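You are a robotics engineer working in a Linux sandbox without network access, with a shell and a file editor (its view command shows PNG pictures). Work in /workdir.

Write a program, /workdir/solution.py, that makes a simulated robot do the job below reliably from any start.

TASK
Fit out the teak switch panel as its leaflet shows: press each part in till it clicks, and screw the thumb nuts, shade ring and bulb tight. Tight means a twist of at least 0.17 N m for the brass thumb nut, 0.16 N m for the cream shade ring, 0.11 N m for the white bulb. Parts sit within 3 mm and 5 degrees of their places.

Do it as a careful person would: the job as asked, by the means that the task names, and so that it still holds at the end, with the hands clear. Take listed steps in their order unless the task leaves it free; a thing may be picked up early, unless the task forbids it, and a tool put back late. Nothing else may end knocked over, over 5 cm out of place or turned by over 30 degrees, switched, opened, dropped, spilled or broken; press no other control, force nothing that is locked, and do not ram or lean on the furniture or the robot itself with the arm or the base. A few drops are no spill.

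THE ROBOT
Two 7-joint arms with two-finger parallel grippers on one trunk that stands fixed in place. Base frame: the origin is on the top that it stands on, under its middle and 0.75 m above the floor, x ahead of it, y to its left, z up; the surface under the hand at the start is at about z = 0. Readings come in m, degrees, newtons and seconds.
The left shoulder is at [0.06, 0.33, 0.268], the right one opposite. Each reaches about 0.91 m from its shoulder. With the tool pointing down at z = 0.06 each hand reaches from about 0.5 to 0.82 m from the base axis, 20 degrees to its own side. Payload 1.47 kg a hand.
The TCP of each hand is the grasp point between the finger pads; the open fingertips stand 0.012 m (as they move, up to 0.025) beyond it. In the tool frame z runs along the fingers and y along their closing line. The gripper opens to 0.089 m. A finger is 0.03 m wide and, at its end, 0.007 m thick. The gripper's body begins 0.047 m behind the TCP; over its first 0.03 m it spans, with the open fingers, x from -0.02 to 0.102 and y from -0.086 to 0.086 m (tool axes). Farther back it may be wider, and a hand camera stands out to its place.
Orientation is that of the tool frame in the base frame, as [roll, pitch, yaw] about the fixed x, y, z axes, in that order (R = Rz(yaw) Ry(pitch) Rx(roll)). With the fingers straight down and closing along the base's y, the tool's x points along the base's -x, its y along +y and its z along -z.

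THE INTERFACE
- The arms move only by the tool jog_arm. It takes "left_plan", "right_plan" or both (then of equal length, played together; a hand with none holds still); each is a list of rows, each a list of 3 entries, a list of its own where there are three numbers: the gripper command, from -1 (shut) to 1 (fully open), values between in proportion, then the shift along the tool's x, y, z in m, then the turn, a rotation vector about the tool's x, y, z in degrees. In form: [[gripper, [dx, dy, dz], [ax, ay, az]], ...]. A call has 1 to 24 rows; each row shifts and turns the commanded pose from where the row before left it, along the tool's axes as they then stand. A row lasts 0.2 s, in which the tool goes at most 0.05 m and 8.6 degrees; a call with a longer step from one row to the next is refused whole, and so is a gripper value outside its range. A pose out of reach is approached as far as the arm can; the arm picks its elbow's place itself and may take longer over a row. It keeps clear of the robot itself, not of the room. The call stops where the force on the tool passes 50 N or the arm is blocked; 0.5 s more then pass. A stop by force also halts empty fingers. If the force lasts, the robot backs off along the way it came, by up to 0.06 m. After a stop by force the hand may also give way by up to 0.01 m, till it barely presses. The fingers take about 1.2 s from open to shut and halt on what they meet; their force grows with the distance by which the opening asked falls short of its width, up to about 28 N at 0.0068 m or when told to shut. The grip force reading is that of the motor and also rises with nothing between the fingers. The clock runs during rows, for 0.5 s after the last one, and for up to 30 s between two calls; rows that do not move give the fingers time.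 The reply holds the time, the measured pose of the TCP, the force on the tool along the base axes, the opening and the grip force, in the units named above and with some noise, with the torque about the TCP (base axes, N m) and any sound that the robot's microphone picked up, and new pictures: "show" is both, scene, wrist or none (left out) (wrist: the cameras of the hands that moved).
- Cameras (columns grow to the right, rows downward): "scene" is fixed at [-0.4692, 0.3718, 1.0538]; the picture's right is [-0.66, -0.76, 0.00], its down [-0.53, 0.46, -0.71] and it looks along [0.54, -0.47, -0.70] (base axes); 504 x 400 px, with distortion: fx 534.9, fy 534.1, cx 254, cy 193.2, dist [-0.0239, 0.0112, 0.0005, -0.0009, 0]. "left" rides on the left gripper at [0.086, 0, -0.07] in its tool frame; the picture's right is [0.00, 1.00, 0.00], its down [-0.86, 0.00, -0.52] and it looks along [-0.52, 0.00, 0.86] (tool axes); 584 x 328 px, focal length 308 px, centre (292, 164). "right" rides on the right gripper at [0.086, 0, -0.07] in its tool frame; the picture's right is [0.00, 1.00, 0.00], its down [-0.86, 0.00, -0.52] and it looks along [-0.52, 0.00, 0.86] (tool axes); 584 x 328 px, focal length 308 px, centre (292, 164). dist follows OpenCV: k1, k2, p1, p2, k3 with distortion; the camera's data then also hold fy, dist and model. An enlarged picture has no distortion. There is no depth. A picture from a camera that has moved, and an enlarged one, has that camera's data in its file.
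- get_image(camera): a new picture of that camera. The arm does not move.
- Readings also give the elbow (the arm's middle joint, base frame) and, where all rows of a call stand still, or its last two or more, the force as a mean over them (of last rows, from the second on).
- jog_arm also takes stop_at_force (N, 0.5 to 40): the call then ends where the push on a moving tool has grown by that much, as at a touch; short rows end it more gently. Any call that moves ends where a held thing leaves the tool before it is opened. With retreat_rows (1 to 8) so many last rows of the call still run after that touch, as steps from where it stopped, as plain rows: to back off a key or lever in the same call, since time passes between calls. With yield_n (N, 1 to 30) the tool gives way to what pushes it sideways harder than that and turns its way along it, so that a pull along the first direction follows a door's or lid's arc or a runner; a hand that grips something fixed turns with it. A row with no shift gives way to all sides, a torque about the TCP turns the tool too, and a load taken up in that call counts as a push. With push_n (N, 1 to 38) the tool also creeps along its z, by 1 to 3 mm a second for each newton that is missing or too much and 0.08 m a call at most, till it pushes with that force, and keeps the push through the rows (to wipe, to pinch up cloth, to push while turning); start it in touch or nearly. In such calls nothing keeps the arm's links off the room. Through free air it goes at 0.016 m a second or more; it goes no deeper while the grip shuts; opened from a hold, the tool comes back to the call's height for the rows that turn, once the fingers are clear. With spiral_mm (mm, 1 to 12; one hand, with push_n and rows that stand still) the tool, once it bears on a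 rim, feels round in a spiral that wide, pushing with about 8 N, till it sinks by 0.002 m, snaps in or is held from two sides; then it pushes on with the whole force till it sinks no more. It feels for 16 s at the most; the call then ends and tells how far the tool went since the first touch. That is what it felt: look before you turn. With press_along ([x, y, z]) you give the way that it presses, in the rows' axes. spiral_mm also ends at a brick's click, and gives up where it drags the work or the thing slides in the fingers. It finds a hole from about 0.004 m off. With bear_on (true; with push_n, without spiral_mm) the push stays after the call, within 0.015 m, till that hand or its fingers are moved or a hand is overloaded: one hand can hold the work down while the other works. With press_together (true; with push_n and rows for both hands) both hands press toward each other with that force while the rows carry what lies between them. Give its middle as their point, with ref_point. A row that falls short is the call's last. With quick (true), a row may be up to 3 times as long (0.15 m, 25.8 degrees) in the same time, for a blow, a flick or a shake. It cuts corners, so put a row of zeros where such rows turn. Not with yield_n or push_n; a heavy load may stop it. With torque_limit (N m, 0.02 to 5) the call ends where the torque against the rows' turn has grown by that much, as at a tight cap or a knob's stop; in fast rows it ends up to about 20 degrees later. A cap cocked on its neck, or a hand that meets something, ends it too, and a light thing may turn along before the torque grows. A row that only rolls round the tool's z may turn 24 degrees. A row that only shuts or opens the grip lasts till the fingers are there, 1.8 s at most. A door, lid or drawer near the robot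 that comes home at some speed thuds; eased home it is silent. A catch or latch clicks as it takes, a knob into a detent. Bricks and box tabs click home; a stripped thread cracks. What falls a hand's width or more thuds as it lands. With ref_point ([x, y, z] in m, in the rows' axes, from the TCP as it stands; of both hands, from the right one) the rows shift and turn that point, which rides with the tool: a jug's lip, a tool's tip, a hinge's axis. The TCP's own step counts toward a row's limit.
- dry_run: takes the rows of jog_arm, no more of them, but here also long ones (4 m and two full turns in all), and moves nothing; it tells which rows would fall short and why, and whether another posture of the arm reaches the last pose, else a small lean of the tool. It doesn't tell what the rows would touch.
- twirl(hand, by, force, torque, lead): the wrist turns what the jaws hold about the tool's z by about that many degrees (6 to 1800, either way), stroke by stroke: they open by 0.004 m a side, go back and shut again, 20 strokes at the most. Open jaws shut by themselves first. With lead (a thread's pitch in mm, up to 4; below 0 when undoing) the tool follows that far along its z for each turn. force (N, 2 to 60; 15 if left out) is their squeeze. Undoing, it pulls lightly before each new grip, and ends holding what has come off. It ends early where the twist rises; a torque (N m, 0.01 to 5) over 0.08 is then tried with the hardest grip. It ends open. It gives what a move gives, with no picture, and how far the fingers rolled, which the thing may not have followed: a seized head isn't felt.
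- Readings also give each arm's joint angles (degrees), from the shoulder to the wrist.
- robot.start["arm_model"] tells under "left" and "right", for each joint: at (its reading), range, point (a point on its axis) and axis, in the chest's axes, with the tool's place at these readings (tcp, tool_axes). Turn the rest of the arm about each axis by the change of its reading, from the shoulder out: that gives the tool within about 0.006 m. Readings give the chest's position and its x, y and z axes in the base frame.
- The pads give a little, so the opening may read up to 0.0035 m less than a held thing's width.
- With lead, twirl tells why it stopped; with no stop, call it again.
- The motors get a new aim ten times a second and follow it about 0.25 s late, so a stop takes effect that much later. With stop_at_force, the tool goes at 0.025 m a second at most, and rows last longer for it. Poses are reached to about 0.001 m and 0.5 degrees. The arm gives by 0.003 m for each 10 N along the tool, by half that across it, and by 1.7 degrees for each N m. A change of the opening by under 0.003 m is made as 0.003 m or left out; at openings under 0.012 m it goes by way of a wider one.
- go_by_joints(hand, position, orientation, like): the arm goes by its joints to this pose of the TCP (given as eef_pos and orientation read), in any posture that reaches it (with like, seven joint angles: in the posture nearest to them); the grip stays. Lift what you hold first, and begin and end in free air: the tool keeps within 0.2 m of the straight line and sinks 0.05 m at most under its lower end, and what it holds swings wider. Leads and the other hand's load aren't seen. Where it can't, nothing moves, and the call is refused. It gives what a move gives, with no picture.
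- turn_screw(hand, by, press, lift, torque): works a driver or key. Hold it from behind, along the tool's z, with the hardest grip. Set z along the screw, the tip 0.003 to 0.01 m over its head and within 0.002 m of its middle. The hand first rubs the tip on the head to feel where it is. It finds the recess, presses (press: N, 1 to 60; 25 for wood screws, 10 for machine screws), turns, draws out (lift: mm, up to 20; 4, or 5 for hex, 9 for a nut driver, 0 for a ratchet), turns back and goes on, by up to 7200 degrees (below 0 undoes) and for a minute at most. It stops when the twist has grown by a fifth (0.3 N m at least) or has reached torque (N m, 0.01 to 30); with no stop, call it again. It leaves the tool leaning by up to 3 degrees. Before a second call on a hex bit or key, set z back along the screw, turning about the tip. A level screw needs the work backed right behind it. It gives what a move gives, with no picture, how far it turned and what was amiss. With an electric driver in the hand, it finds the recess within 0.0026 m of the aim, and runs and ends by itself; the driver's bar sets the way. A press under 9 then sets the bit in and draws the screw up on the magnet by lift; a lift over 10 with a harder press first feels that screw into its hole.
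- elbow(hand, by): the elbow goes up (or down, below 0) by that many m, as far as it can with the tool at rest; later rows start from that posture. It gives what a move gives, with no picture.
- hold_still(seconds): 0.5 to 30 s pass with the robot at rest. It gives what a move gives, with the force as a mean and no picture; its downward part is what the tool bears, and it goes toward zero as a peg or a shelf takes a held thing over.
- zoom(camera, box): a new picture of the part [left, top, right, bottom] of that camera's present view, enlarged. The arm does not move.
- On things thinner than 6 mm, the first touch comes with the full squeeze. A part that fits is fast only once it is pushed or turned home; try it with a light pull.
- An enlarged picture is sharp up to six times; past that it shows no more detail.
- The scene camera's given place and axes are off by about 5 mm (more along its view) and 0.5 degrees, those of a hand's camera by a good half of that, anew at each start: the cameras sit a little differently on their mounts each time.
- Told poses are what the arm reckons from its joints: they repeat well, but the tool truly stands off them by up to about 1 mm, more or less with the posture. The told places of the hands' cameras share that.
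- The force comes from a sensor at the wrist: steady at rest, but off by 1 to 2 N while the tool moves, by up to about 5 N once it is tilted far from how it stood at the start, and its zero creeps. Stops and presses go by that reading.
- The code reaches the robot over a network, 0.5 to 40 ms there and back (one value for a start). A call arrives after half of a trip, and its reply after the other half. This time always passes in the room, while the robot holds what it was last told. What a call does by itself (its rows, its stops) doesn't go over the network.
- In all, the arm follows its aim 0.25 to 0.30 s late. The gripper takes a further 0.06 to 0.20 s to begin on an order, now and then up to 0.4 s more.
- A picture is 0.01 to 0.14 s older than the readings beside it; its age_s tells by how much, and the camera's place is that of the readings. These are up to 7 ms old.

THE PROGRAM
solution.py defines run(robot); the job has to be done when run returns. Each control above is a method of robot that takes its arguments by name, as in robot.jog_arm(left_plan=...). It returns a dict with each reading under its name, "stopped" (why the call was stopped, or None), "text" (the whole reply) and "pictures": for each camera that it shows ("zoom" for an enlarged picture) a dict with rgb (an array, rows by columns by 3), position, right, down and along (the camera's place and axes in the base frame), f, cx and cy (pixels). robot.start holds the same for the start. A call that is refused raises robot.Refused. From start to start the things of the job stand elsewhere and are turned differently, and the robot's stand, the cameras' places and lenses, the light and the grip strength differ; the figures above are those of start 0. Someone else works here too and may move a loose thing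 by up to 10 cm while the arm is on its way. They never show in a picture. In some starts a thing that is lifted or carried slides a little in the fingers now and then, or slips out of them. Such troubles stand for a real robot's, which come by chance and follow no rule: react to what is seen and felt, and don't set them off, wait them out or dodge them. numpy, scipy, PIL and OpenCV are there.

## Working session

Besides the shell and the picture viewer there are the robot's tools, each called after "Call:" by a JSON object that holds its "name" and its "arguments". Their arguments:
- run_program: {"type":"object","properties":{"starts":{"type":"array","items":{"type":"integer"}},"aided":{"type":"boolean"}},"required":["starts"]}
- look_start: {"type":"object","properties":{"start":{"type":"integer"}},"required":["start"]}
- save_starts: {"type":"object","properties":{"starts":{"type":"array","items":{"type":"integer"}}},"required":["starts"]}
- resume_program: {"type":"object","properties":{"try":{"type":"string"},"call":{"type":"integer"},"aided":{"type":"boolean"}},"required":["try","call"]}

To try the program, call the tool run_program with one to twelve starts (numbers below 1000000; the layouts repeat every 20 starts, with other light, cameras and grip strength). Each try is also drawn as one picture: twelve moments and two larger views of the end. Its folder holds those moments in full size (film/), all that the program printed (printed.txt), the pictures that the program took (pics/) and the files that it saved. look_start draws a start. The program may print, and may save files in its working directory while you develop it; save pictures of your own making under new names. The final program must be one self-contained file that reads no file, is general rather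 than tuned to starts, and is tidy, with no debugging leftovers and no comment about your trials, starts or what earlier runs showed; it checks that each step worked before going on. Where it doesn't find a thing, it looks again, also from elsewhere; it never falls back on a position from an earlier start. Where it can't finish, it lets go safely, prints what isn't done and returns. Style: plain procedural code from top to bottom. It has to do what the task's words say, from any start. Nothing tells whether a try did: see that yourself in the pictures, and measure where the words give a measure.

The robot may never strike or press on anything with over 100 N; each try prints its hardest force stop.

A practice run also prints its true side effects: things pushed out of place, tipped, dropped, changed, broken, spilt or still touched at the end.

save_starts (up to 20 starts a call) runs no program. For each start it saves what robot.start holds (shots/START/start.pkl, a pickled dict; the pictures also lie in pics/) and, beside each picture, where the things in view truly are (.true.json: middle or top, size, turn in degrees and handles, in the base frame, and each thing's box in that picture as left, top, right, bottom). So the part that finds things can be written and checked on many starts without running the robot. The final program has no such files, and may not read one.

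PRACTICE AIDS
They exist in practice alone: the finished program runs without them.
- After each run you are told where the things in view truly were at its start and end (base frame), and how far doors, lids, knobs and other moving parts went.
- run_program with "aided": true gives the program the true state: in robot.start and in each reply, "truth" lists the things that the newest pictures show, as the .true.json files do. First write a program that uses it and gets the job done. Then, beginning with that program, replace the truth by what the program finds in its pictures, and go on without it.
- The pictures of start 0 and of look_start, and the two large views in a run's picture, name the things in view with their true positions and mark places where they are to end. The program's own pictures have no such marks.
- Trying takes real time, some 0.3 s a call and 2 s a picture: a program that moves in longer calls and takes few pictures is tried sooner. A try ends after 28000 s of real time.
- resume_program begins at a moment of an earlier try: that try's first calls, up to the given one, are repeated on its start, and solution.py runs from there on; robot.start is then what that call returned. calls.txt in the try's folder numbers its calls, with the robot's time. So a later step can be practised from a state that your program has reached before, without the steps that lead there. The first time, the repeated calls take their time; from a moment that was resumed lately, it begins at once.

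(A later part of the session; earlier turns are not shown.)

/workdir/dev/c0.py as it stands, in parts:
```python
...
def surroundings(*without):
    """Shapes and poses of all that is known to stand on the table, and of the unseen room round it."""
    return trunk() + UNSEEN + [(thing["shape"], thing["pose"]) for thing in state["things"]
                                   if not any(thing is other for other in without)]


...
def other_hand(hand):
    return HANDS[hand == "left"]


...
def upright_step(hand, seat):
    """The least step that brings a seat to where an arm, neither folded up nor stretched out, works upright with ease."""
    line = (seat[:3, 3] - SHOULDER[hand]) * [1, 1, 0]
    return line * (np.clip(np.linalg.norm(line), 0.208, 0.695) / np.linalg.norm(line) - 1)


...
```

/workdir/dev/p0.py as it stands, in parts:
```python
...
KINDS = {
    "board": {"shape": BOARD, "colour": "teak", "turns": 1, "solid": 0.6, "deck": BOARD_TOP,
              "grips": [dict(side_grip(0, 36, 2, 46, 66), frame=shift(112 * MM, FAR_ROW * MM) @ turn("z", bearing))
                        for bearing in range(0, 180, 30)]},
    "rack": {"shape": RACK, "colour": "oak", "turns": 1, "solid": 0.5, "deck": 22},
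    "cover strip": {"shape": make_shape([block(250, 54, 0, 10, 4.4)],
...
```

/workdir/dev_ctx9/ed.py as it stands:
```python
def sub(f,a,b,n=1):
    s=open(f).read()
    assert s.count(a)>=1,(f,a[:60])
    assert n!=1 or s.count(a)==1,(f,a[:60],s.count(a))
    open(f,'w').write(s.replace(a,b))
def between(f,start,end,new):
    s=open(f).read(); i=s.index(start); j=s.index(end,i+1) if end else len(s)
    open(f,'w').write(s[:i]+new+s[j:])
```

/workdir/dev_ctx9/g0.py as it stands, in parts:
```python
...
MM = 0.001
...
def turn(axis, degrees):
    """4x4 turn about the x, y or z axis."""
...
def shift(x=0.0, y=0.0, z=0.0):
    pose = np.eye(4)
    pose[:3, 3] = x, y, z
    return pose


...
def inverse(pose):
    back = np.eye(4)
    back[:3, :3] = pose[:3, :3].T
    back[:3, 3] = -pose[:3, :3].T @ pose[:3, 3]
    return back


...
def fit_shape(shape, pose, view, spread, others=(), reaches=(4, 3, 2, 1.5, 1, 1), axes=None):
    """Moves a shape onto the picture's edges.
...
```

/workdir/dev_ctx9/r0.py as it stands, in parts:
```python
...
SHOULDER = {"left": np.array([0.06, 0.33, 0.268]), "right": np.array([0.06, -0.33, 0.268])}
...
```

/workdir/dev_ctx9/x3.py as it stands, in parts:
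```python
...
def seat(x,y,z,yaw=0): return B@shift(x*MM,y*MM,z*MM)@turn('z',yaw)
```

```bash
cd /workdir/dev; sed -n 303,346p j0.py; cat l0.py
```

```text
    thing["pose"] = the("board")["pose"] @ thing["seat"]
    fits = [fit_shape(thing["shape"], raised(thing["pose"], height * MM), [view], (0.3, 0.3, 3, 0, 0, 0), surroundings()[3:])
            for height in (0, 3, 6, 10)]
    state["things"].append(thing)
    pose, share, _ = max(fits, key=lambda fit: fit[1])
    log("SEEN", thing["kind"], [(round((f[0][2, 3] - thing["pose"][2, 3]) * 1000, 1), round(float(f[1]), 2)) for f in fits])  # DEV
    return pose[2, 3] - thing["pose"][2, 3] if share > 0.25 else None


def leave_seated(seat, fast):
    thing = state["held"]["thing"]
    thing.update(seat=seat, fast=fast)
    let_go(the("board")["pose"] @ seat)
    return thing


def press_in(seat, home):
    """Presses the held part into its seat till it clicks. Returns it once it is in; if it isn't, it is still held."""
    hand, kind = state["held"]["hand"], KINDS[state["held"]["thing"]["kind"]]
    clicks = state["clicks"]
    if not lower(home, kind["entry"] * MM - 0.004, 12) and state["clicks"] == clicks:
        return None
    for force in (19, 26, 26, 33):
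        if state["clicks"] == clicks:
            push(hand, force)
    log("PRESSED", (tool_pose(hand)[:3, 3] - home[:3, 3]) * 1000, state["clicks"] - clicks)  # DEV
    if state["clicks"] == clicks:
        foot = inverse(the("board")["pose"] @ seat) @ sight_held()["tool"] @ inverse(state["held"]["hold"])
        log("FOOT", foot[:3, 3] * 1000, slant(foot @ turn("x", 180)))  # DEV
        if foot[2, 3] > 0.003 and (np.linalg.norm(foot[:2, 3]) > 0.004 or slant(foot @ turn("x", 180)) > 7):
            return None
    thing = leave_seated(seat, state["clicks"] > clicks)
    height_seen(thing)  # DEV
    return thing


def lay_on(seat, home):
    """Lays the held strip over the modules and studs. Returns it once it lies flat; if it doesn't, it is still held."""
    held = state["held"]
    if not lower(home, 0.003, 10):
        return None
    corners = carried(sight_held()["tool"] @ inverse(held["hold"]), held["thing"]["shape"]["points"])
    log("LAID", (corners[:, 2].max() - seat[2, 3] - held["thing"]["shape"]["high"][2]) * 1000)  # DEV
    if corners[:, 2].max() > seat[2, 3] + held["thing"]["shape"]["high"][2] + 0.005:
from d0 import *

# ---------------------------------------------------------------- looking round

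PICTURE = [0, 0, 584, 328]
SURVEY = {"left": (0.04, 0.27, 0.50), "right": (-0.17, -0.40, -0.62, -0.84)}


def snap(hand):
    """A view from a hand's camera. It is taken as an enlargement, which has no distortion."""
    hold(hand, 1)
    state["aim"][hand] = tool_pose(hand)
    reply = state["robot"].zoom(camera=hand, box=PICTURE)
    view = make_view(reply["pictures"]["zoom"], hand, tool_pose(hand), finger_gap(hand))
    keep_shot(reply, view)  # DEV
    return view


def aimed(hand, place, distance, bearing, tilt, aside=0):
    """The tool's pose at which the hand's camera sees a place from that far, so many degrees off its middle."""
    tool = turn("z", bearing) @ turn("y", tilt) @ turn("x", 180)
    return shift(*(place - carried(tool @ state["mount"][hand] @ turn("y", aside), [0, 0, distance]))) @ tool


def look_poses(place, distance, hands):
    """Poses from which a hand has a free view down on a place, best first."""
    obstacles = surroundings()
    patch = place + np.vstack([circle(35, 0)[::4], [[0, 0, 0]]])
    tall = [(shape, pose) for shape, pose in obstacles if shape["high"][2] > 0.2]

    def hindrance(option):
        if clearance(carried(option["tool"], np.vstack(gripper_points(WIDEST, WIDEST))), obstacles, 0.02) < 0.015:
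            return np.inf
        eye = (option["tool"] @ state["mount"][option["hand"]])[:3, 3]
        hidden = np.any([hidden_by(shape, pose, eye, patch, 0) for shape, pose in tall], 0)
        return 8 * hidden.mean() + crowding(option["hand"], option["tool"], WIDEST, WIDEST, obstacles)

    options = []
    for hand, bearing, tilt, aside, more in itertools.product(hands, range(0, 360, 20), (0, 15, 31, -15, -27), (0, -22, 22),
                                                              (0, 0.05)):
        tool = aimed(hand, place, distance + more, bearing, STRAIGHT_DOWN + tilt, aside)
        options.append({"hand": hand, "tool": tool, "cost": (tilt / 20) ** 2 + (aside / 15) ** 2 + 30 * more
                        + 1.2 * (hand != state["busy"]) + apart(tool, state["aim"][hand])[1] / 300})
    return cheapest_first(options, lambda option: strain_at(option["hand"], option["tool"]), hindrance)


def view_from(hand, tool, lowest=0.0):
    """Takes a hand to a pose and gives its view from there; None if it can't get there."""
    if not state["held"]:
        state["grip"][hand] = 1.0
    use(hand)
    if not travel(hand, tool, lowest=lowest):
        log("NO VIEW")  # DEV
        return None
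    if not state["held"] and finger_gap(hand) < WIDEST - 0.003:
        set_fingers(hand, WIDEST)
    return snap(hand)


def view_of(place, distance):
    hands = [state["held"]["hand"]] if state["held"] else HANDS
    for option in itertools.islice(look_poses(place, distance, hands), 0, 24, 3):
        view = view_from(option["hand"], option["tool"])
        if view:
            return view
    raise Setback("no hand can look there")


def survey_views():
    """Views straight down on all of the table."""
    views = []
    for hand, stops in SURVEY.items():
        for y in stops:
            views.append(view_from(hand, aimed(hand, np.array([0.31, y, 0]), 0.4, -90, STRAIGHT_DOWN), 0.25))
    return [view for view in views if view]


def fit_mount(hand, views):
    """Finds how a hand's camera really sits, from views of the board from several sides. Tells whether they agree."""
    board, told = the("board"), state["told mount"][hand]
    posed = free_pose(BOARD, board["pose"], (8, 8, 0, 0, 0, 1.5))

    def mount(amounts):
        return told @ step_pose(amounts[:6] * np.repeat([0.003, np.radians(0.3)], 3))

    def arrange(amounts):
        return [view["camera"] @ inverse(view["tool"] @ mount(amounts)) @ posed(amounts[6:]) for view in views]

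    amounts, share, _ = fit_edges([(BOARD, view, view["robot"]) for view in views], arrange, 9,
                                  (9, 8, 7, 6, 5, 4, 3, 2, 1.5, 1.5, 1, 1))
    log("MOUNT", hand, len(views), amounts.round(2), round(share, 2))  # DEV
    if share < 0.35:
        return False
    state["mount"][hand], board["pose"] = mount(amounts), posed(amounts[6:])
    return True


def calibrate(hand, overviews):
    """Looks at the board from several sides, so that this hand's camera can guide parts into it."""
    board = the("board")["pose"]
    along = np.clip(carried(inverse(board), SHOULDER[hand])[0], -0.09, 0.09)
    tools = []
    for option in look_poses(carried(board, [along, 0, BOARD_TOP * MM]), 0.21, [hand]):
        if option["cost"] > 7 or len(tools) == 4:
            break
        if all(apart(option["tool"], other)[1] > 65 for other in tools):
            tools.append(option["tool"])
    if len(tools) < 3:
        return
    views = [view_from(hand, tool, 0.2) for tool in sorted(tools, key=lambda tool: posture_at(hand, tool)["joints"][6])]
    views = [view for view in views if view]
    if len(views) >= 3 and fit_mount(hand, views + [view for view in overviews if view["hand"] == hand]):
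        state["calibrated"].append(hand)
        for view in overviews:
            view["camera"] = view["tool"] @ state["mount"][view["hand"]]


def explained(views):
    """The table's cells that known things hide in any of the views."""
    return np.any([from_above(view, sum(silhouette(view, *item) for item in surroundings())) for view in views], 0)


def take_stock(views, zone):
    """Replaces what is known of the loose things in a zone of the table by what these views show."""
    def inside(thing):
        return zone[footprint(thing)].mean() > 0.5 if footprint(thing).any() else False

    bare = seen_as("table", views)
    forget([thing for thing in loose_parts() if inside(thing)])
    doubtful = [thing for thing in state["things"] if thing["kind"] == "clutter" and inside(thing)]
    forget(doubtful)
    find_parts(views, zone)
    clear = bare | grown(explained(views), 2)
    state["things"] += [thing for thing in doubtful if clear[footprint(thing)].mean() < 0.6]
    state["bare"] |= bare


def mark_clutter(views):
    """Adds what is neither table nor a known thing as a thing to keep clear of; a wide one may also be tall."""
    seen = np.any([from_above(view, view["open"]) for view in views], 0)
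    unknown = seen & state["top"] & ~state["bare"] & ~grown(explained(views), 3)
    for places in patches(grown(grown(unknown, -1), 1), 0.00012):
        height = 0.16 if len(places) * CELL ** 2 > 0.002 else 0.03
        state["things"].append(clutter(np.vstack([places, places + height * UP]), "clutter"))


def survey():
    """Finds the table's edge, the stands, the board and all that lies about, and calibrates the cameras."""
    views = survey_views()
    if not views:
        raise Setback("the table can't be looked at")
    state["bare"] = seen_as("table", views)
    state["top"] = table_top(state["bare"])
    stands = find_stands(seen_as("white", views) & ~state["bare"] & state["top"])
    board = find_flat("board", views)
    if not board:
        raise Setback("the board isn't to be seen")
    state["things"] = [dict(board, seat=np.eye(4))] + stands
    for hand in HANDS[::-1]:
        calibrate(hand, views)
    if not state["calibrated"]:
        raise Setback("no camera could be calibrated")
    state["things"] += [thing for thing in (find_flat("rack", views), find_flat("cover strip", views)) if thing]
    take_stock(views, work_zone())
    mark_clutter(views)


def work_zone():
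    return state["top"] & (np.abs(CELLS[..., 1] - the("board")["pose"][1, 3]) < 0.66)


def look_at(place, distance=0.22):
    """Takes a fresh look at what lies round a place. Returns the view."""
    view = view_of(place, distance)
    for thing in state["things"]:
        if thing["kind"] in ("rack", "cover strip") and "seat" not in thing and shows(view, thing, 20):
            seen = rated(thing["kind"], thing["pose"], [view], [~view["open"]], (6, 4, 3, 2, 1.5, 1))
            thing.update(seen if seen["sure"] > 0.3 else {"sure": 0.0})
    take_stock([view], near_cells(place, 0.42 * distance) & grown(from_above(view, view["open"]), -3) & state["top"]
               | near_cells(place, 0.04))
    return view


def fit_board(view, reaches):
    """Follows the board, with what sits on it, to where a view shows it. Returns the share of their edges seen."""
    fixed = [thing for thing in state["things"] if "seat" in thing]
    posed = free_pose(BOARD, fixed[0]["pose"], (5, 5, 0, 0, 0, 1))
    hiding = view["robot"] + [(thing["shape"], thing["pose"]) for thing in fixed + loose_parts()]
    if state["held"]:
        hiding.append((dict(state["held"]["thing"]["shape"], halo=MM), view["tool"] @ inverse(state["held"]["hold"])))
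    amounts, share, _ = fit_edges([(thing["shape"], view, hiding) for thing in fixed],
                                  lambda amounts: [posed(amounts) @ thing["seat"] for thing in fixed], 3, reaches)
    log("BOARD", (amounts * [5, 5, 1]).round(2), round(share, 2))  # DEV
    if share > 0.3:
        move_board(posed(amounts))
    return share


def move_board(pose):
    for thing in state["things"]:
        if "seat" in thing:
            thing["pose"] = pose @ thing["seat"]


def fit_held(view):
    """Finds how the held part really sits between the fingers. Returns the share of its edges seen."""
    held = state["held"]
    shape, pose = held["thing"]["shape"], view["tool"] @ inverse(held["hold"])
    spread = (3, 0.7, 1.5, 2 if held["thing"]["kind"] == "bulb" else 0, 2.5, 0)
    fits = []
    for along, deeper, pitch in [(0, 0, 0), *itertools.product((0, -5, 5), (0, 5), (0, -14, 14, -28, 28))]:
        slid = view["tool"] @ shift(along * MM, 0, deeper * MM + 0.01) @ turn("y", pitch) @ shift(z=-0.01)
        fits.append(fit_shape(shape, slid @ inverse(held["hold"]), [view], spread, surroundings()[3:],
                              (6, 5, 4, 3, 2, 1.5, 1, 1), view["tool"]))
        if fits[0][1] > 0.5:
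            break
    middle = shift(*shape["middle"])
    best, share, _ = max(fits, key=lambda fit: fit[1] - np.dot(apart(fit[0] @ middle, pose @ middle), (12, 0.003)))
    step = pose_step(inverse(view["tool"]) @ best @ shift(*shape["middle"]) @ inverse(inverse(view["tool"]) @ pose @ shift(*shape["middle"])))  # DEV
    log("HELD", held["thing"]["kind"], (carried(inverse(view["tool"]) @ best, shape["middle"]) - carried(inverse(held["hold"]), shape["middle"])).round(5) * 1000, np.degrees(step[3:]).round(1), round(share, 2), len(fits))  # DEV
    held["hold"] = inverse(best) @ view["tool"]
    return share
```

```bash
cd /workdir/dev; cat r0.py; cat t26.py t27.py
```

```text
from g1 import *

# ---------------------------------------------------------------- moving the arms

HANDS = ("left", "right")
WIDEST = 0.0887
SHOULDER = {"left": np.array([0.06, 0.33, 0.268]), "right": np.array([0.06, -0.33, 0.268])}
state = {"aim": {}, "grip": {}, "told mount": {}, "mount": {}, "table tint": {}, "things": [], "held": None,
         "lost": set(), "busy": "right", "calibrated": [], "clicks": 0, "misses": 0}


class Setback(Exception):
    """Something didn't go as meant; the step is tried again from a fresh look."""


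def tool_pose(hand):
    reading = state["reading"]
    pose = shift(*reading[hand + "_eef_pos"])
    pose[:3, :3] = Rotation.from_euler("xyz", reading[hand + "_orientation"], degrees=True).as_matrix()
    return pose


def joint_angles(hand):
    return np.array(state["reading"][hand + "_joint angles"])


def finger_gap(hand):
    return state["reading"][hand + "_finger_gap"]


def tip_reach(gap):
    """How far the fingertips stand beyond the TCP at this opening."""
    return np.sqrt(0.055 ** 2 - (0.0355 - (WIDEST - gap) / 2) ** 2) - 0.030


def raised(pose, height):
    return shift(z=height) @ pose


def call(control, **arguments):
    """Runs a control that gives readings, and keeps them."""
    state["reading"] = getattr(state["robot"], control)(**arguments)
    state["clicks"] += any(line.startswith("heard") and ("snap" in line or "click" in line)
                           for line in state["reading"]["text"].splitlines())
    for hand in HANDS:
        distance, angle = apart(state["aim"][hand], tool_pose(hand))
        if distance > 0.002 or angle > 1.2:
            state["aim"][hand] = tool_pose(hand)
    trace(control, arguments)  # DEV
    return state["reading"]


def poses_between(start, poses, pace, swing):
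    """Poses on the straight ways from pose to pose, at most pace (m) and swing (degrees) apart."""
    steps = []
    for goal in poses:
        step = pose_step(inverse(start) @ goal)
        count = int(np.ceil(max(1, np.linalg.norm(step[:3]) / pace, np.degrees(np.linalg.norm(step[3:])) / swing)))
        steps += [start @ step_pose(step * done / count) for done in range(1, count + 1)]
        start = goal
    return steps


def rows_through(hand, poses, pace, swing):
    steps = [state["aim"][hand]] + poses_between(state["aim"][hand], poses, pace, swing)
    moves = [pose_step(inverse(start) @ goal) for start, goal in zip(steps, steps[1:])]
    return [[state["grip"][hand], move[:3].tolist(), np.degrees(move[3:]).tolist()] for move in moves]


def still_rows(hand, count):
    return [[state["grip"][hand], [0.0, 0.0, 0.0], [0.0, 0.0, 0.0]]] * count


def play(hand, poses, pace, rest, **options):
    """Sends the rows that lead through the poses; tells whether they all ran and left the tool near the last."""
    steps = poses_between(state["aim"][hand], poses, pace, 8.4)
    while steps:
        leg, steps = steps[:21], steps[21:]
        rows = rows_through(hand, leg, 0.049, 8.5) + still_rows(hand, 0 if steps else rest)
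        state["aim"][hand] = leg[-1]
        stopped = call("jog_arm", **{hand + "_plan": rows}, **options)["stopped"]
        distance, angle = apart(leg[-1], tool_pose(hand))
        if stopped or distance > 0.025 or angle > 10:
            state["aim"][hand] = tool_pose(hand)
            return False
    return True


def jog(hand, poses, pace=0.045, rest=1, **options):
    """Moves the tool through the poses and makes up for a small miss; tells whether it got to the last one."""
    if not play(hand, poses, pace, rest, **options):
        return False
    for again in (not options, not options, False):
        distance, angle = apart(poses[-1], tool_pose(hand))
        if not again or (distance < 0.002 and angle < 1.2):
            break
        log("SETTLE", round(distance, 4), round(angle, 1))  # DEV
        hold(hand, 1)
        state["aim"][hand] = tool_pose(hand)
        if not play(hand, poses[-1:], 0.01, 1):
            return False
    return distance < 0.003 and angle < 2


def hold(hand, count=2, **options):
    reply = call("jog_arm", **{hand + "_plan": still_rows(hand, count)}, **options)
    if options:
        state["aim"][hand] = tool_pose(hand)
    return reply


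def push(hand, force, count=6, **options):
    """Presses straight down with this force; the tool gives way sideways, so that nothing is wedged or dragged."""
    hold(hand, count, push_n=force, press_along=(-tool_pose(hand)[2, :3]).tolist(), **(options or {"yield_n": 1}))


def grip_command(opening):
    return float(np.clip(2 * opening / WIDEST - 1, -1, 1))


def set_fingers(hand, opening):
    state["grip"][hand] = grip_command(opening)
    return hold(hand, 1)


def rehearse(hand, poses):
    """What the robot says of taking the tool straight through these poses."""
    answer = state["robot"].dry_run(**{hand + "_plan": rows_through(hand, poses, 1.0, 170)})["text"]
    return answer


def in_reach(hand, poses):
    answer = rehearse(hand, poses)  # DEV
    if "fall short" in answer: log("   dry", len(poses), answer[:260])  # DEV
    return "fall short" not in answer  # DEV
    return "fall short" not in rehearse(hand, poses)


def attainable(hand, *poses):
    """Whether the arm has some posture, clear of the robot, for each of these poses."""
    return all("no clear posture" not in rehearse(hand, [pose]) for pose in poses)
from rec import *
import time,l0
l0.log=lambda *a:None
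TR={'red module':'red ind','white module':'white switch','brown module':'brown switch','bell module':'bell','thumb nut':'thumb nut','fuse carrier':'fuse','white socket':'white socket','brown socket':'brown socket','shade ring':'shade ring','regulator':'regulator module','bulb':'bulb','knob':'knob','charger':'charger','night light':'night light','cover strip':'cover strip'}
def cases(pat):
    for d in sorted(glob.glob('/workdir/runs/'+pat)):
        run=os.path.basename(d); S=shots(run)[0]
        for n,s in enumerate(S):
            if s['held'] and s['truth']:
                k=s['held']['thing']['kind']; c=carried(s['tool']@inverse(s['held']['hold']),KINDS[k]['shape']['middle'])
                T=[t for t in s['truth'] if TR[k] in t['name'] and np.linalg.norm(t['centre']-c)<0.03]
                if T: yield run,n,k,min(T,key=lambda t:np.linalg.norm(t['centre']-c)),c
if __name__=='__main__':
    out=[]
    for run,n,k,t,c in cases(sys.argv[1]):
        v=load(run,n); t0=time.time(); share=fit_held(v); p=v['tool']@inverse(state['held']['hold'])
        e=(carried(p,KINDS[k]['shape']['middle'])-t['centre'])*1000; tilt=180-slant(p)
        out.append((run,n,k,share,np.linalg.norm(e),tilt-t['tilt'],np.linalg.norm(c-t['centre'])*1000,time.time()-t0))
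    pickle.dump(out,open(sys.argv[2],'wb'))
import pickle,sys,numpy as np
o=sum((pickle.load(open(f'../tmp/{sys.argv[1]}{x}.pkl','rb')) for x in 'abc'),[])
print(len(o),'time',sum(r[7] for r in o))
for k in sorted({r[2] for r in o}):
    A=np.array([r[3:7] for r in o if r[2]==k],float); print(f'{k:14}',len(A),'share',np.percentile(A[:,0],[2,10,50]).round(2),'err',np.percentile(A[:,1],[50,90,100]).round(1),'tilt',np.percentile(abs(A[:,2]),[50,90,100]).round(1))
for r in o:
    if r[4]>3.2 or (abs(r[5])>4 and r[2]!='bulb') or r[6]>4.5: print(r[:3],np.round(r[3:7],2))
```

```bash
cd /workdir/dev; cp -r /workdir/dev /workdir/dev_ctx10; python3 - <<'E'
from ed import *
between('c0.py','def upright_step','def screwing_hands','''def upright_step(hand, seat):
    """The least step that brings a seat to where a hand works upright with ease: its arm neither folded up nor stretched
    out, and well off the other arm's column."""
    place = seat[:3, 3]
    for side, nearest, farthest in ((hand, 0.208, 0.695), (other_hand(hand), 0.175, np.inf)):
        line = (place - SHOULDER[side]) * [1, 1, 0]
        place = place + line * (np.clip(np.linalg.norm(line), nearest, farthest) / np.linalg.norm(line) - 1)
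    return place - seat[:3, 3]


''')
between('l0.py','    for along, deeper, pitch in [(0, 0, 0)','    middle = shift(*shape["middle"])','''    for along, deeper, pitch in itertools.product((0, -5, 5, -10, 10), (0, 5, -5, 10), (0, -14, 14, -28, 28)):
        slid = view["tool"] @ shift(along * MM, 0, deeper * MM + 0.01) @ turn("y", pitch) @ shift(z=-0.01)
        fits.append(fit_shape(shape, slid @ inverse(held["hold"]), [view], spread, surroundings()[3:],
                              (6, 5, 4, 3, 2, 1.5, 1, 1), view["tool"]))
        if fits[0][1] > 0.7:
            break
''')
E
export OMP_NUM_THREADS=1
python3 t27.py h0 | head -40
(timeout 560 python3 t26.py '042*' ../tmp/h1a.pkl & (timeout 560 python3 t26.py '036_*' ../tmp/h1b.pkl; timeout 400 python3 t26.py '041_*' ../tmp/h1c.pkl); wait) > /dev/null 2>../tmp/err.txt; tail -3 ../tmp/err.txt; ls ../tmp/h1*
```

```text
817 time 29.99359130859375
bell module    60 share [0.58 0.62 0.72] err [1.5 2.2 2.7] tilt [0.7 1.8 2.2]
brown module   110 share [0.48 0.55 0.65] err [0.9 1.6 2.4] tilt [0.5 1.2 2.7]
brown socket   41 share [0.59 0.61 0.67] err [0.7 1.2 1.5] tilt [0.3 0.5 0.9]
charger        62 share [0.49 0.57 0.8 ] err [ 2.   8.4 13.8] tilt [ 0.6 10.1 57.8]
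cover strip    72 share [0.79 0.82 0.88] err [0.8 1.5 1.9] tilt [0.3 0.6 0.9]
fuse carrier   81 share [0.68 0.7  0.76] err [0.8 1.6 3. ] tilt [0.6 0.9 1.9]
night light    8 share [0.53 0.57 0.72] err [1.6 3.4 5.6] tilt [0.5 1.6 3. ]
red module     57 share [0.58 0.6  0.65] err [1.5 2.1 3.1] tilt [0.6 1.2 3.9]
regulator      6 share [0.6  0.61 0.64] err [1.  1.2 1.2] tilt [0.2 0.5 0.5]
thumb nut      105 share [0.62 0.68 0.74] err [1.1 2.6 3.7] tilt [0.5 0.9 1.6]
white module   174 share [0.46 0.58 0.66] err [0.8 1.3 2.2] tilt [0.5 0.9 1.9]
white socket   41 share [0.58 0.69 0.82] err [1.2 1.8 3.7] tilt [0.3 0.7 1.3]
('042_start105', 109, 'charger') [ 0.52 11.42 -3.78  9.99]
('042_start105', 110, 'charger') [ 0.61 13.83 10.35 11.37]
('042_start105', 111, 'charger') [  0.57  11.69 -10.12  13.45]
('042_start105', 112, 'charger') [ 0.54 12.85 -9.73 12.09]
('042_start105', 113, 'charger') [ 0.67  9.93 10.89 14.77]
('042_start105', 114, 'charger') [ 0.89  8.31 12.33  9.92]
('042_start105', 115, 'charger') [  0.87   8.39 -42.75   8.36]
('042_start105', 116, 'charger') [  0.59   5.85 -57.81   4.88]
('042_start105', 123, 'charger') [ 0.75 10.95 25.05 13.95]
('042_start107', 41, 'white module') [ 0.85  1.59 -0.86  4.51]
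('042_start107', 70, 'thumb nut') [ 0.88  3.67 -0.69  2.44]
('036_start110', 54, 'charger') [0.43 7.9  2.17 9.33]
('036_start117', 115, 'charger') [ 0.81  3.21 -0.92  2.02]
('036_start13', 82, 'thumb nut') [0.89 3.29 0.21 1.95]
('036_start14', 45, 'brown module') [0.78 1.18 0.26 5.7 ]
('036_start14', 79, 'fuse carrier') [0.7  0.76 1.02 7.54]
('036_start14', 84, 'white socket') [0.59 3.66 1.26 4.1 ]
('036_start14', 131, 'charger') [ 0.78  4.33 -0.65  4.35]
('036_start14', 132, 'charger') [0.66 3.64 0.68 3.63]
('041_start104', 69, 'thumb nut') [0.89 3.7  0.42 2.73]
('041_start104', 115, 'charger') [ 0.75  3.81 -2.78  2.07]
('041_start104', 124, 'night light') [0.74 5.64 0.21 4.5 ]
('041_start110', 57, 'charger') [ 0.49  6.93 -0.11  8.43]
('041_start16', 68, 'thumb nut') [ 0.54  3.6  -0.23  3.61]
('041_start16', 69, 'thumb nut') [0.54 3.72 0.5  3.72]
../tmp/h1a.pkl
../tmp/h1b.pkl
../tmp/h1c.pkl
```

```bash
cd /workdir/dev; python3 t27.py h1 | head -50
```

```text
817 time 859.0278446674347
bell module    60 share [0.58 0.62 0.72] err [1.5 2.2 2.7] tilt [0.6 1.8 2.2]
brown module   110 share [0.48 0.56 0.65] err [0.9 1.7 5. ] tilt [ 0.5  1.3 12. ]
brown socket   41 share [0.59 0.61 0.67] err [0.7 1.2 1.5] tilt [0.2 0.5 0.9]
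charger        62 share [0.52 0.68 0.82] err [ 2.   8.3 15.7] tilt [ 0.6  4.5 46.7]
cover strip    72 share [0.79 0.82 0.88] err [0.8 1.5 1.9] tilt [0.3 0.6 0.9]
fuse carrier   81 share [0.68 0.71 0.76] err [0.9 1.6 3. ] tilt [0.6 0.9 1.9]
night light    8 share [0.61 0.67 0.72] err [1.6 5.6 5.6] tilt [0.5 1.4 2.6]
red module     57 share [0.58 0.6  0.65] err [1.5 2.2 3.3] tilt [0.6 1.2 3.9]
regulator      6 share [0.6  0.61 0.65] err [1.  1.3 1.4] tilt [0.2 0.5 0.5]
thumb nut      105 share [0.7  0.72 0.76] err [1.4 4.8 6.8] tilt [ 0.5  1.1 13.6]
white module   174 share [0.46 0.58 0.66] err [0.8 1.3 2.2] tilt [0.5 0.9 1.9]
white socket   41 share [0.6  0.69 0.82] err [1.2 1.8 2.2] tilt [0.3 0.7 0.8]
('042_start101', 68, 'thumb nut') [0.77 5.03 1.2  1.44]
('042_start105', 109, 'charger') [ 0.9   1.77 -2.87  9.99]
('042_start105', 110, 'charger') [ 0.87  3.33 -3.67 11.37]
('042_start105', 111, 'charger') [ 0.67 12.03  2.69 13.45]
('042_start105', 112, 'charger') [ 0.67 13.11  4.54 12.09]
('042_start105', 113, 'charger') [ 0.77 15.72 25.45 14.77]
('042_start105', 114, 'charger') [ 0.89  8.31 12.33  9.92]
('042_start105', 115, 'charger') [  0.87   8.39 -42.75   8.36]
('042_start105', 116, 'charger') [  0.86   8.68 -46.71   4.88]
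('042_start105', 123, 'charger') [ 0.75 10.95 25.05 13.95]
('042_start106', 95, 'thumb nut') [0.78 4.84 1.25 0.65]
('042_start107', 41, 'white module') [ 0.85  1.59 -0.86  4.51]
('042_start107', 70, 'thumb nut') [ 0.88  3.67 -0.69  2.44]
('042_start108', 67, 'night light') [ 0.72  5.55 -2.6   1.55]
('042_start108', 76, 'thumb nut') [0.76 5.03 1.38 0.44]
('042_start108', 82, 'thumb nut') [0.75 6.81 1.08 1.21]
('042_start108', 140, 'charger') [0.67 6.59 2.12 0.94]
('042_start109', 62, 'thumb nut') [0.82 4.9  0.39 0.4 ]
('042_start111', 32, 'brown module') [ 0.67  5.01 11.92  0.8 ]
('042_start111', 57, 'thumb nut') [0.77 4.75 0.22 0.76]
('042_start113', 66, 'thumb nut') [0.75 4.66 0.15 1.43]
('036_start110', 54, 'charger') [0.43 7.9  2.17 9.33]
('036_start117', 63, 'thumb nut') [0.84 5.44 0.68 0.95]
('036_start117', 115, 'charger') [ 0.81  3.21 -0.92  2.02]
('036_start13', 82, 'thumb nut') [0.89 3.29 0.21 1.95]
('036_start14', 17, 'red module') [0.66 3.33 0.27 1.31]
('036_start14', 45, 'brown module') [0.78 1.18 0.26 5.7 ]
('036_start14', 69, 'thumb nut') [0.85 5.33 0.56 0.94]
('036_start14', 79, 'fuse carrier') [0.72 1.46 0.27 7.54]
('036_start14', 131, 'charger') [ 0.78  4.33 -0.65  4.35]
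('036_start15', 66, 'thumb nut') [0.81 4.98 0.83 0.42]
('036_start19', 88, 'thumb nut') [0.76 3.71 0.46 1.24]
('036_start19', 89, 'thumb nut') [0.76 4.82 0.44 0.44]
('041_start104', 69, 'thumb nut') [0.89 3.7  0.42 2.73]
('041_start104', 115, 'charger') [ 0.75  3.81 -2.78  2.07]
('041_start104', 119, 'charger') [ 0.71  7.62 14.53  3.43]
('041_start104', 120, 'charger') [ 0.62  3.43 -2.7   3.08]
```

```bash
cd /workdir/dev; python3 - <<'E'
from ed import *
sub('l0.py','''        if fits[0][1] > 0.7:''','''        if fits[0][1] > (0.7 if "plug" in KINDS[held["thing"]["kind"]] else 0.5):''')
sub('l0.py','(12, 0.003)','(16, 0.003)')
E
export OMP_NUM_THREADS=1
(timeout 560 python3 t26.py '042*' ../tmp/h1a.pkl & (timeout 560 python3 t26.py '036_*' ../tmp/h1b.pkl; timeout 400 python3 t26.py '041_*' ../tmp/h1c.pkl); wait) > /dev/null 2>../tmp/err.txt; tail -3 ../tmp/err.txt; python3 t27.py h1
```

```text
817 time 68.75481796264648
bell module    60 share [0.58 0.62 0.72] err [1.5 2.2 2.7] tilt [0.7 1.8 2.2]
brown module   110 share [0.48 0.55 0.65] err [0.9 1.6 2.4] tilt [0.5 1.2 2.7]
brown socket   41 share [0.59 0.61 0.67] err [0.7 1.2 1.5] tilt [0.3 0.5 0.9]
charger        62 share [0.51 0.68 0.82] err [ 2.   8.3 15.7] tilt [ 0.6  4.4 46.7]
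cover strip    72 share [0.79 0.82 0.88] err [0.8 1.5 1.9] tilt [0.3 0.6 0.9]
fuse carrier   81 share [0.68 0.7  0.76] err [0.8 1.6 3. ] tilt [0.6 0.9 1.9]
night light    8 share [0.61 0.67 0.72] err [1.6 5.6 5.6] tilt [0.5 1.4 2.6]
red module     57 share [0.58 0.6  0.65] err [1.5 2.1 3.1] tilt [0.6 1.2 3.9]
regulator      6 share [0.6  0.61 0.64] err [1.  1.2 1.2] tilt [0.2 0.5 0.5]
thumb nut      105 share [0.62 0.68 0.74] err [1.1 2.6 3.7] tilt [0.5 0.9 1.6]
white module   174 share [0.46 0.58 0.66] err [0.8 1.3 2.2] tilt [0.5 0.9 1.9]
white socket   41 share [0.58 0.69 0.82] err [1.2 1.8 3.7] tilt [0.3 0.7 1.3]
('042_start105', 109, 'charger') [ 0.9   1.77 -2.87  9.99]
('042_start105', 110, 'charger') [ 0.85  2.06 -2.65 11.37]
('042_start105', 111, 'charger') [ 0.67 12.03  2.69 13.45]
('042_start105', 112, 'charger') [ 0.67 13.11  4.54 12.09]
('042_start105', 113, 'charger') [ 0.77 15.72 25.45 14.77]
('042_start105', 114, 'charger') [ 0.89  8.31 12.33  9.92]
('042_start105', 115, 'charger') [  0.87   8.39 -42.75   8.36]
('042_start105', 116, 'charger') [  0.86   8.68 -46.71   4.88]
('042_start105', 123, 'charger') [ 0.75 10.95 25.05 13.95]
('042_start107', 41, 'white module') [ 0.85  1.59 -0.86  4.51]
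('042_start107', 70, 'thumb nut') [ 0.88  3.67 -0.69  2.44]
('042_start108', 67, 'night light') [ 0.72  5.55 -2.6   1.55]
('036_start110', 54, 'charger') [0.43 7.9  2.17 9.33]
('036_start117', 115, 'charger') [ 0.81  3.21 -0.92  2.02]
('036_start13', 82, 'thumb nut') [0.89 3.29 0.21 1.95]
('036_start14', 45, 'brown module') [0.78 1.18 0.26 5.7 ]
('036_start14', 79, 'fuse carrier') [0.7  0.76 1.02 7.54]
('036_start14', 84, 'white socket') [0.59 3.66 1.26 4.1 ]
('036_start14', 131, 'charger') [ 0.78  4.33 -0.65  4.35]
('041_start104', 69, 'thumb nut') [0.89 3.7  0.42 2.73]
('041_start104', 115, 'charger') [ 0.75  3.81 -2.78  2.07]
('041_start104', 119, 'charger') [ 0.71  7.62 14.53  3.43]
('041_start104', 120, 'charger') [ 0.62  3.43 -2.7   3.08]
('041_start104', 124, 'night light') [0.74 5.64 0.21 4.5 ]
('041_start110', 57, 'charger') [ 0.49  6.93 -0.11  8.43]
('041_start16', 68, 'thumb nut') [ 0.54  3.6  -0.23  3.61]
('041_start16', 69, 'thumb nut') [0.54 3.72 0.5  3.72]
```

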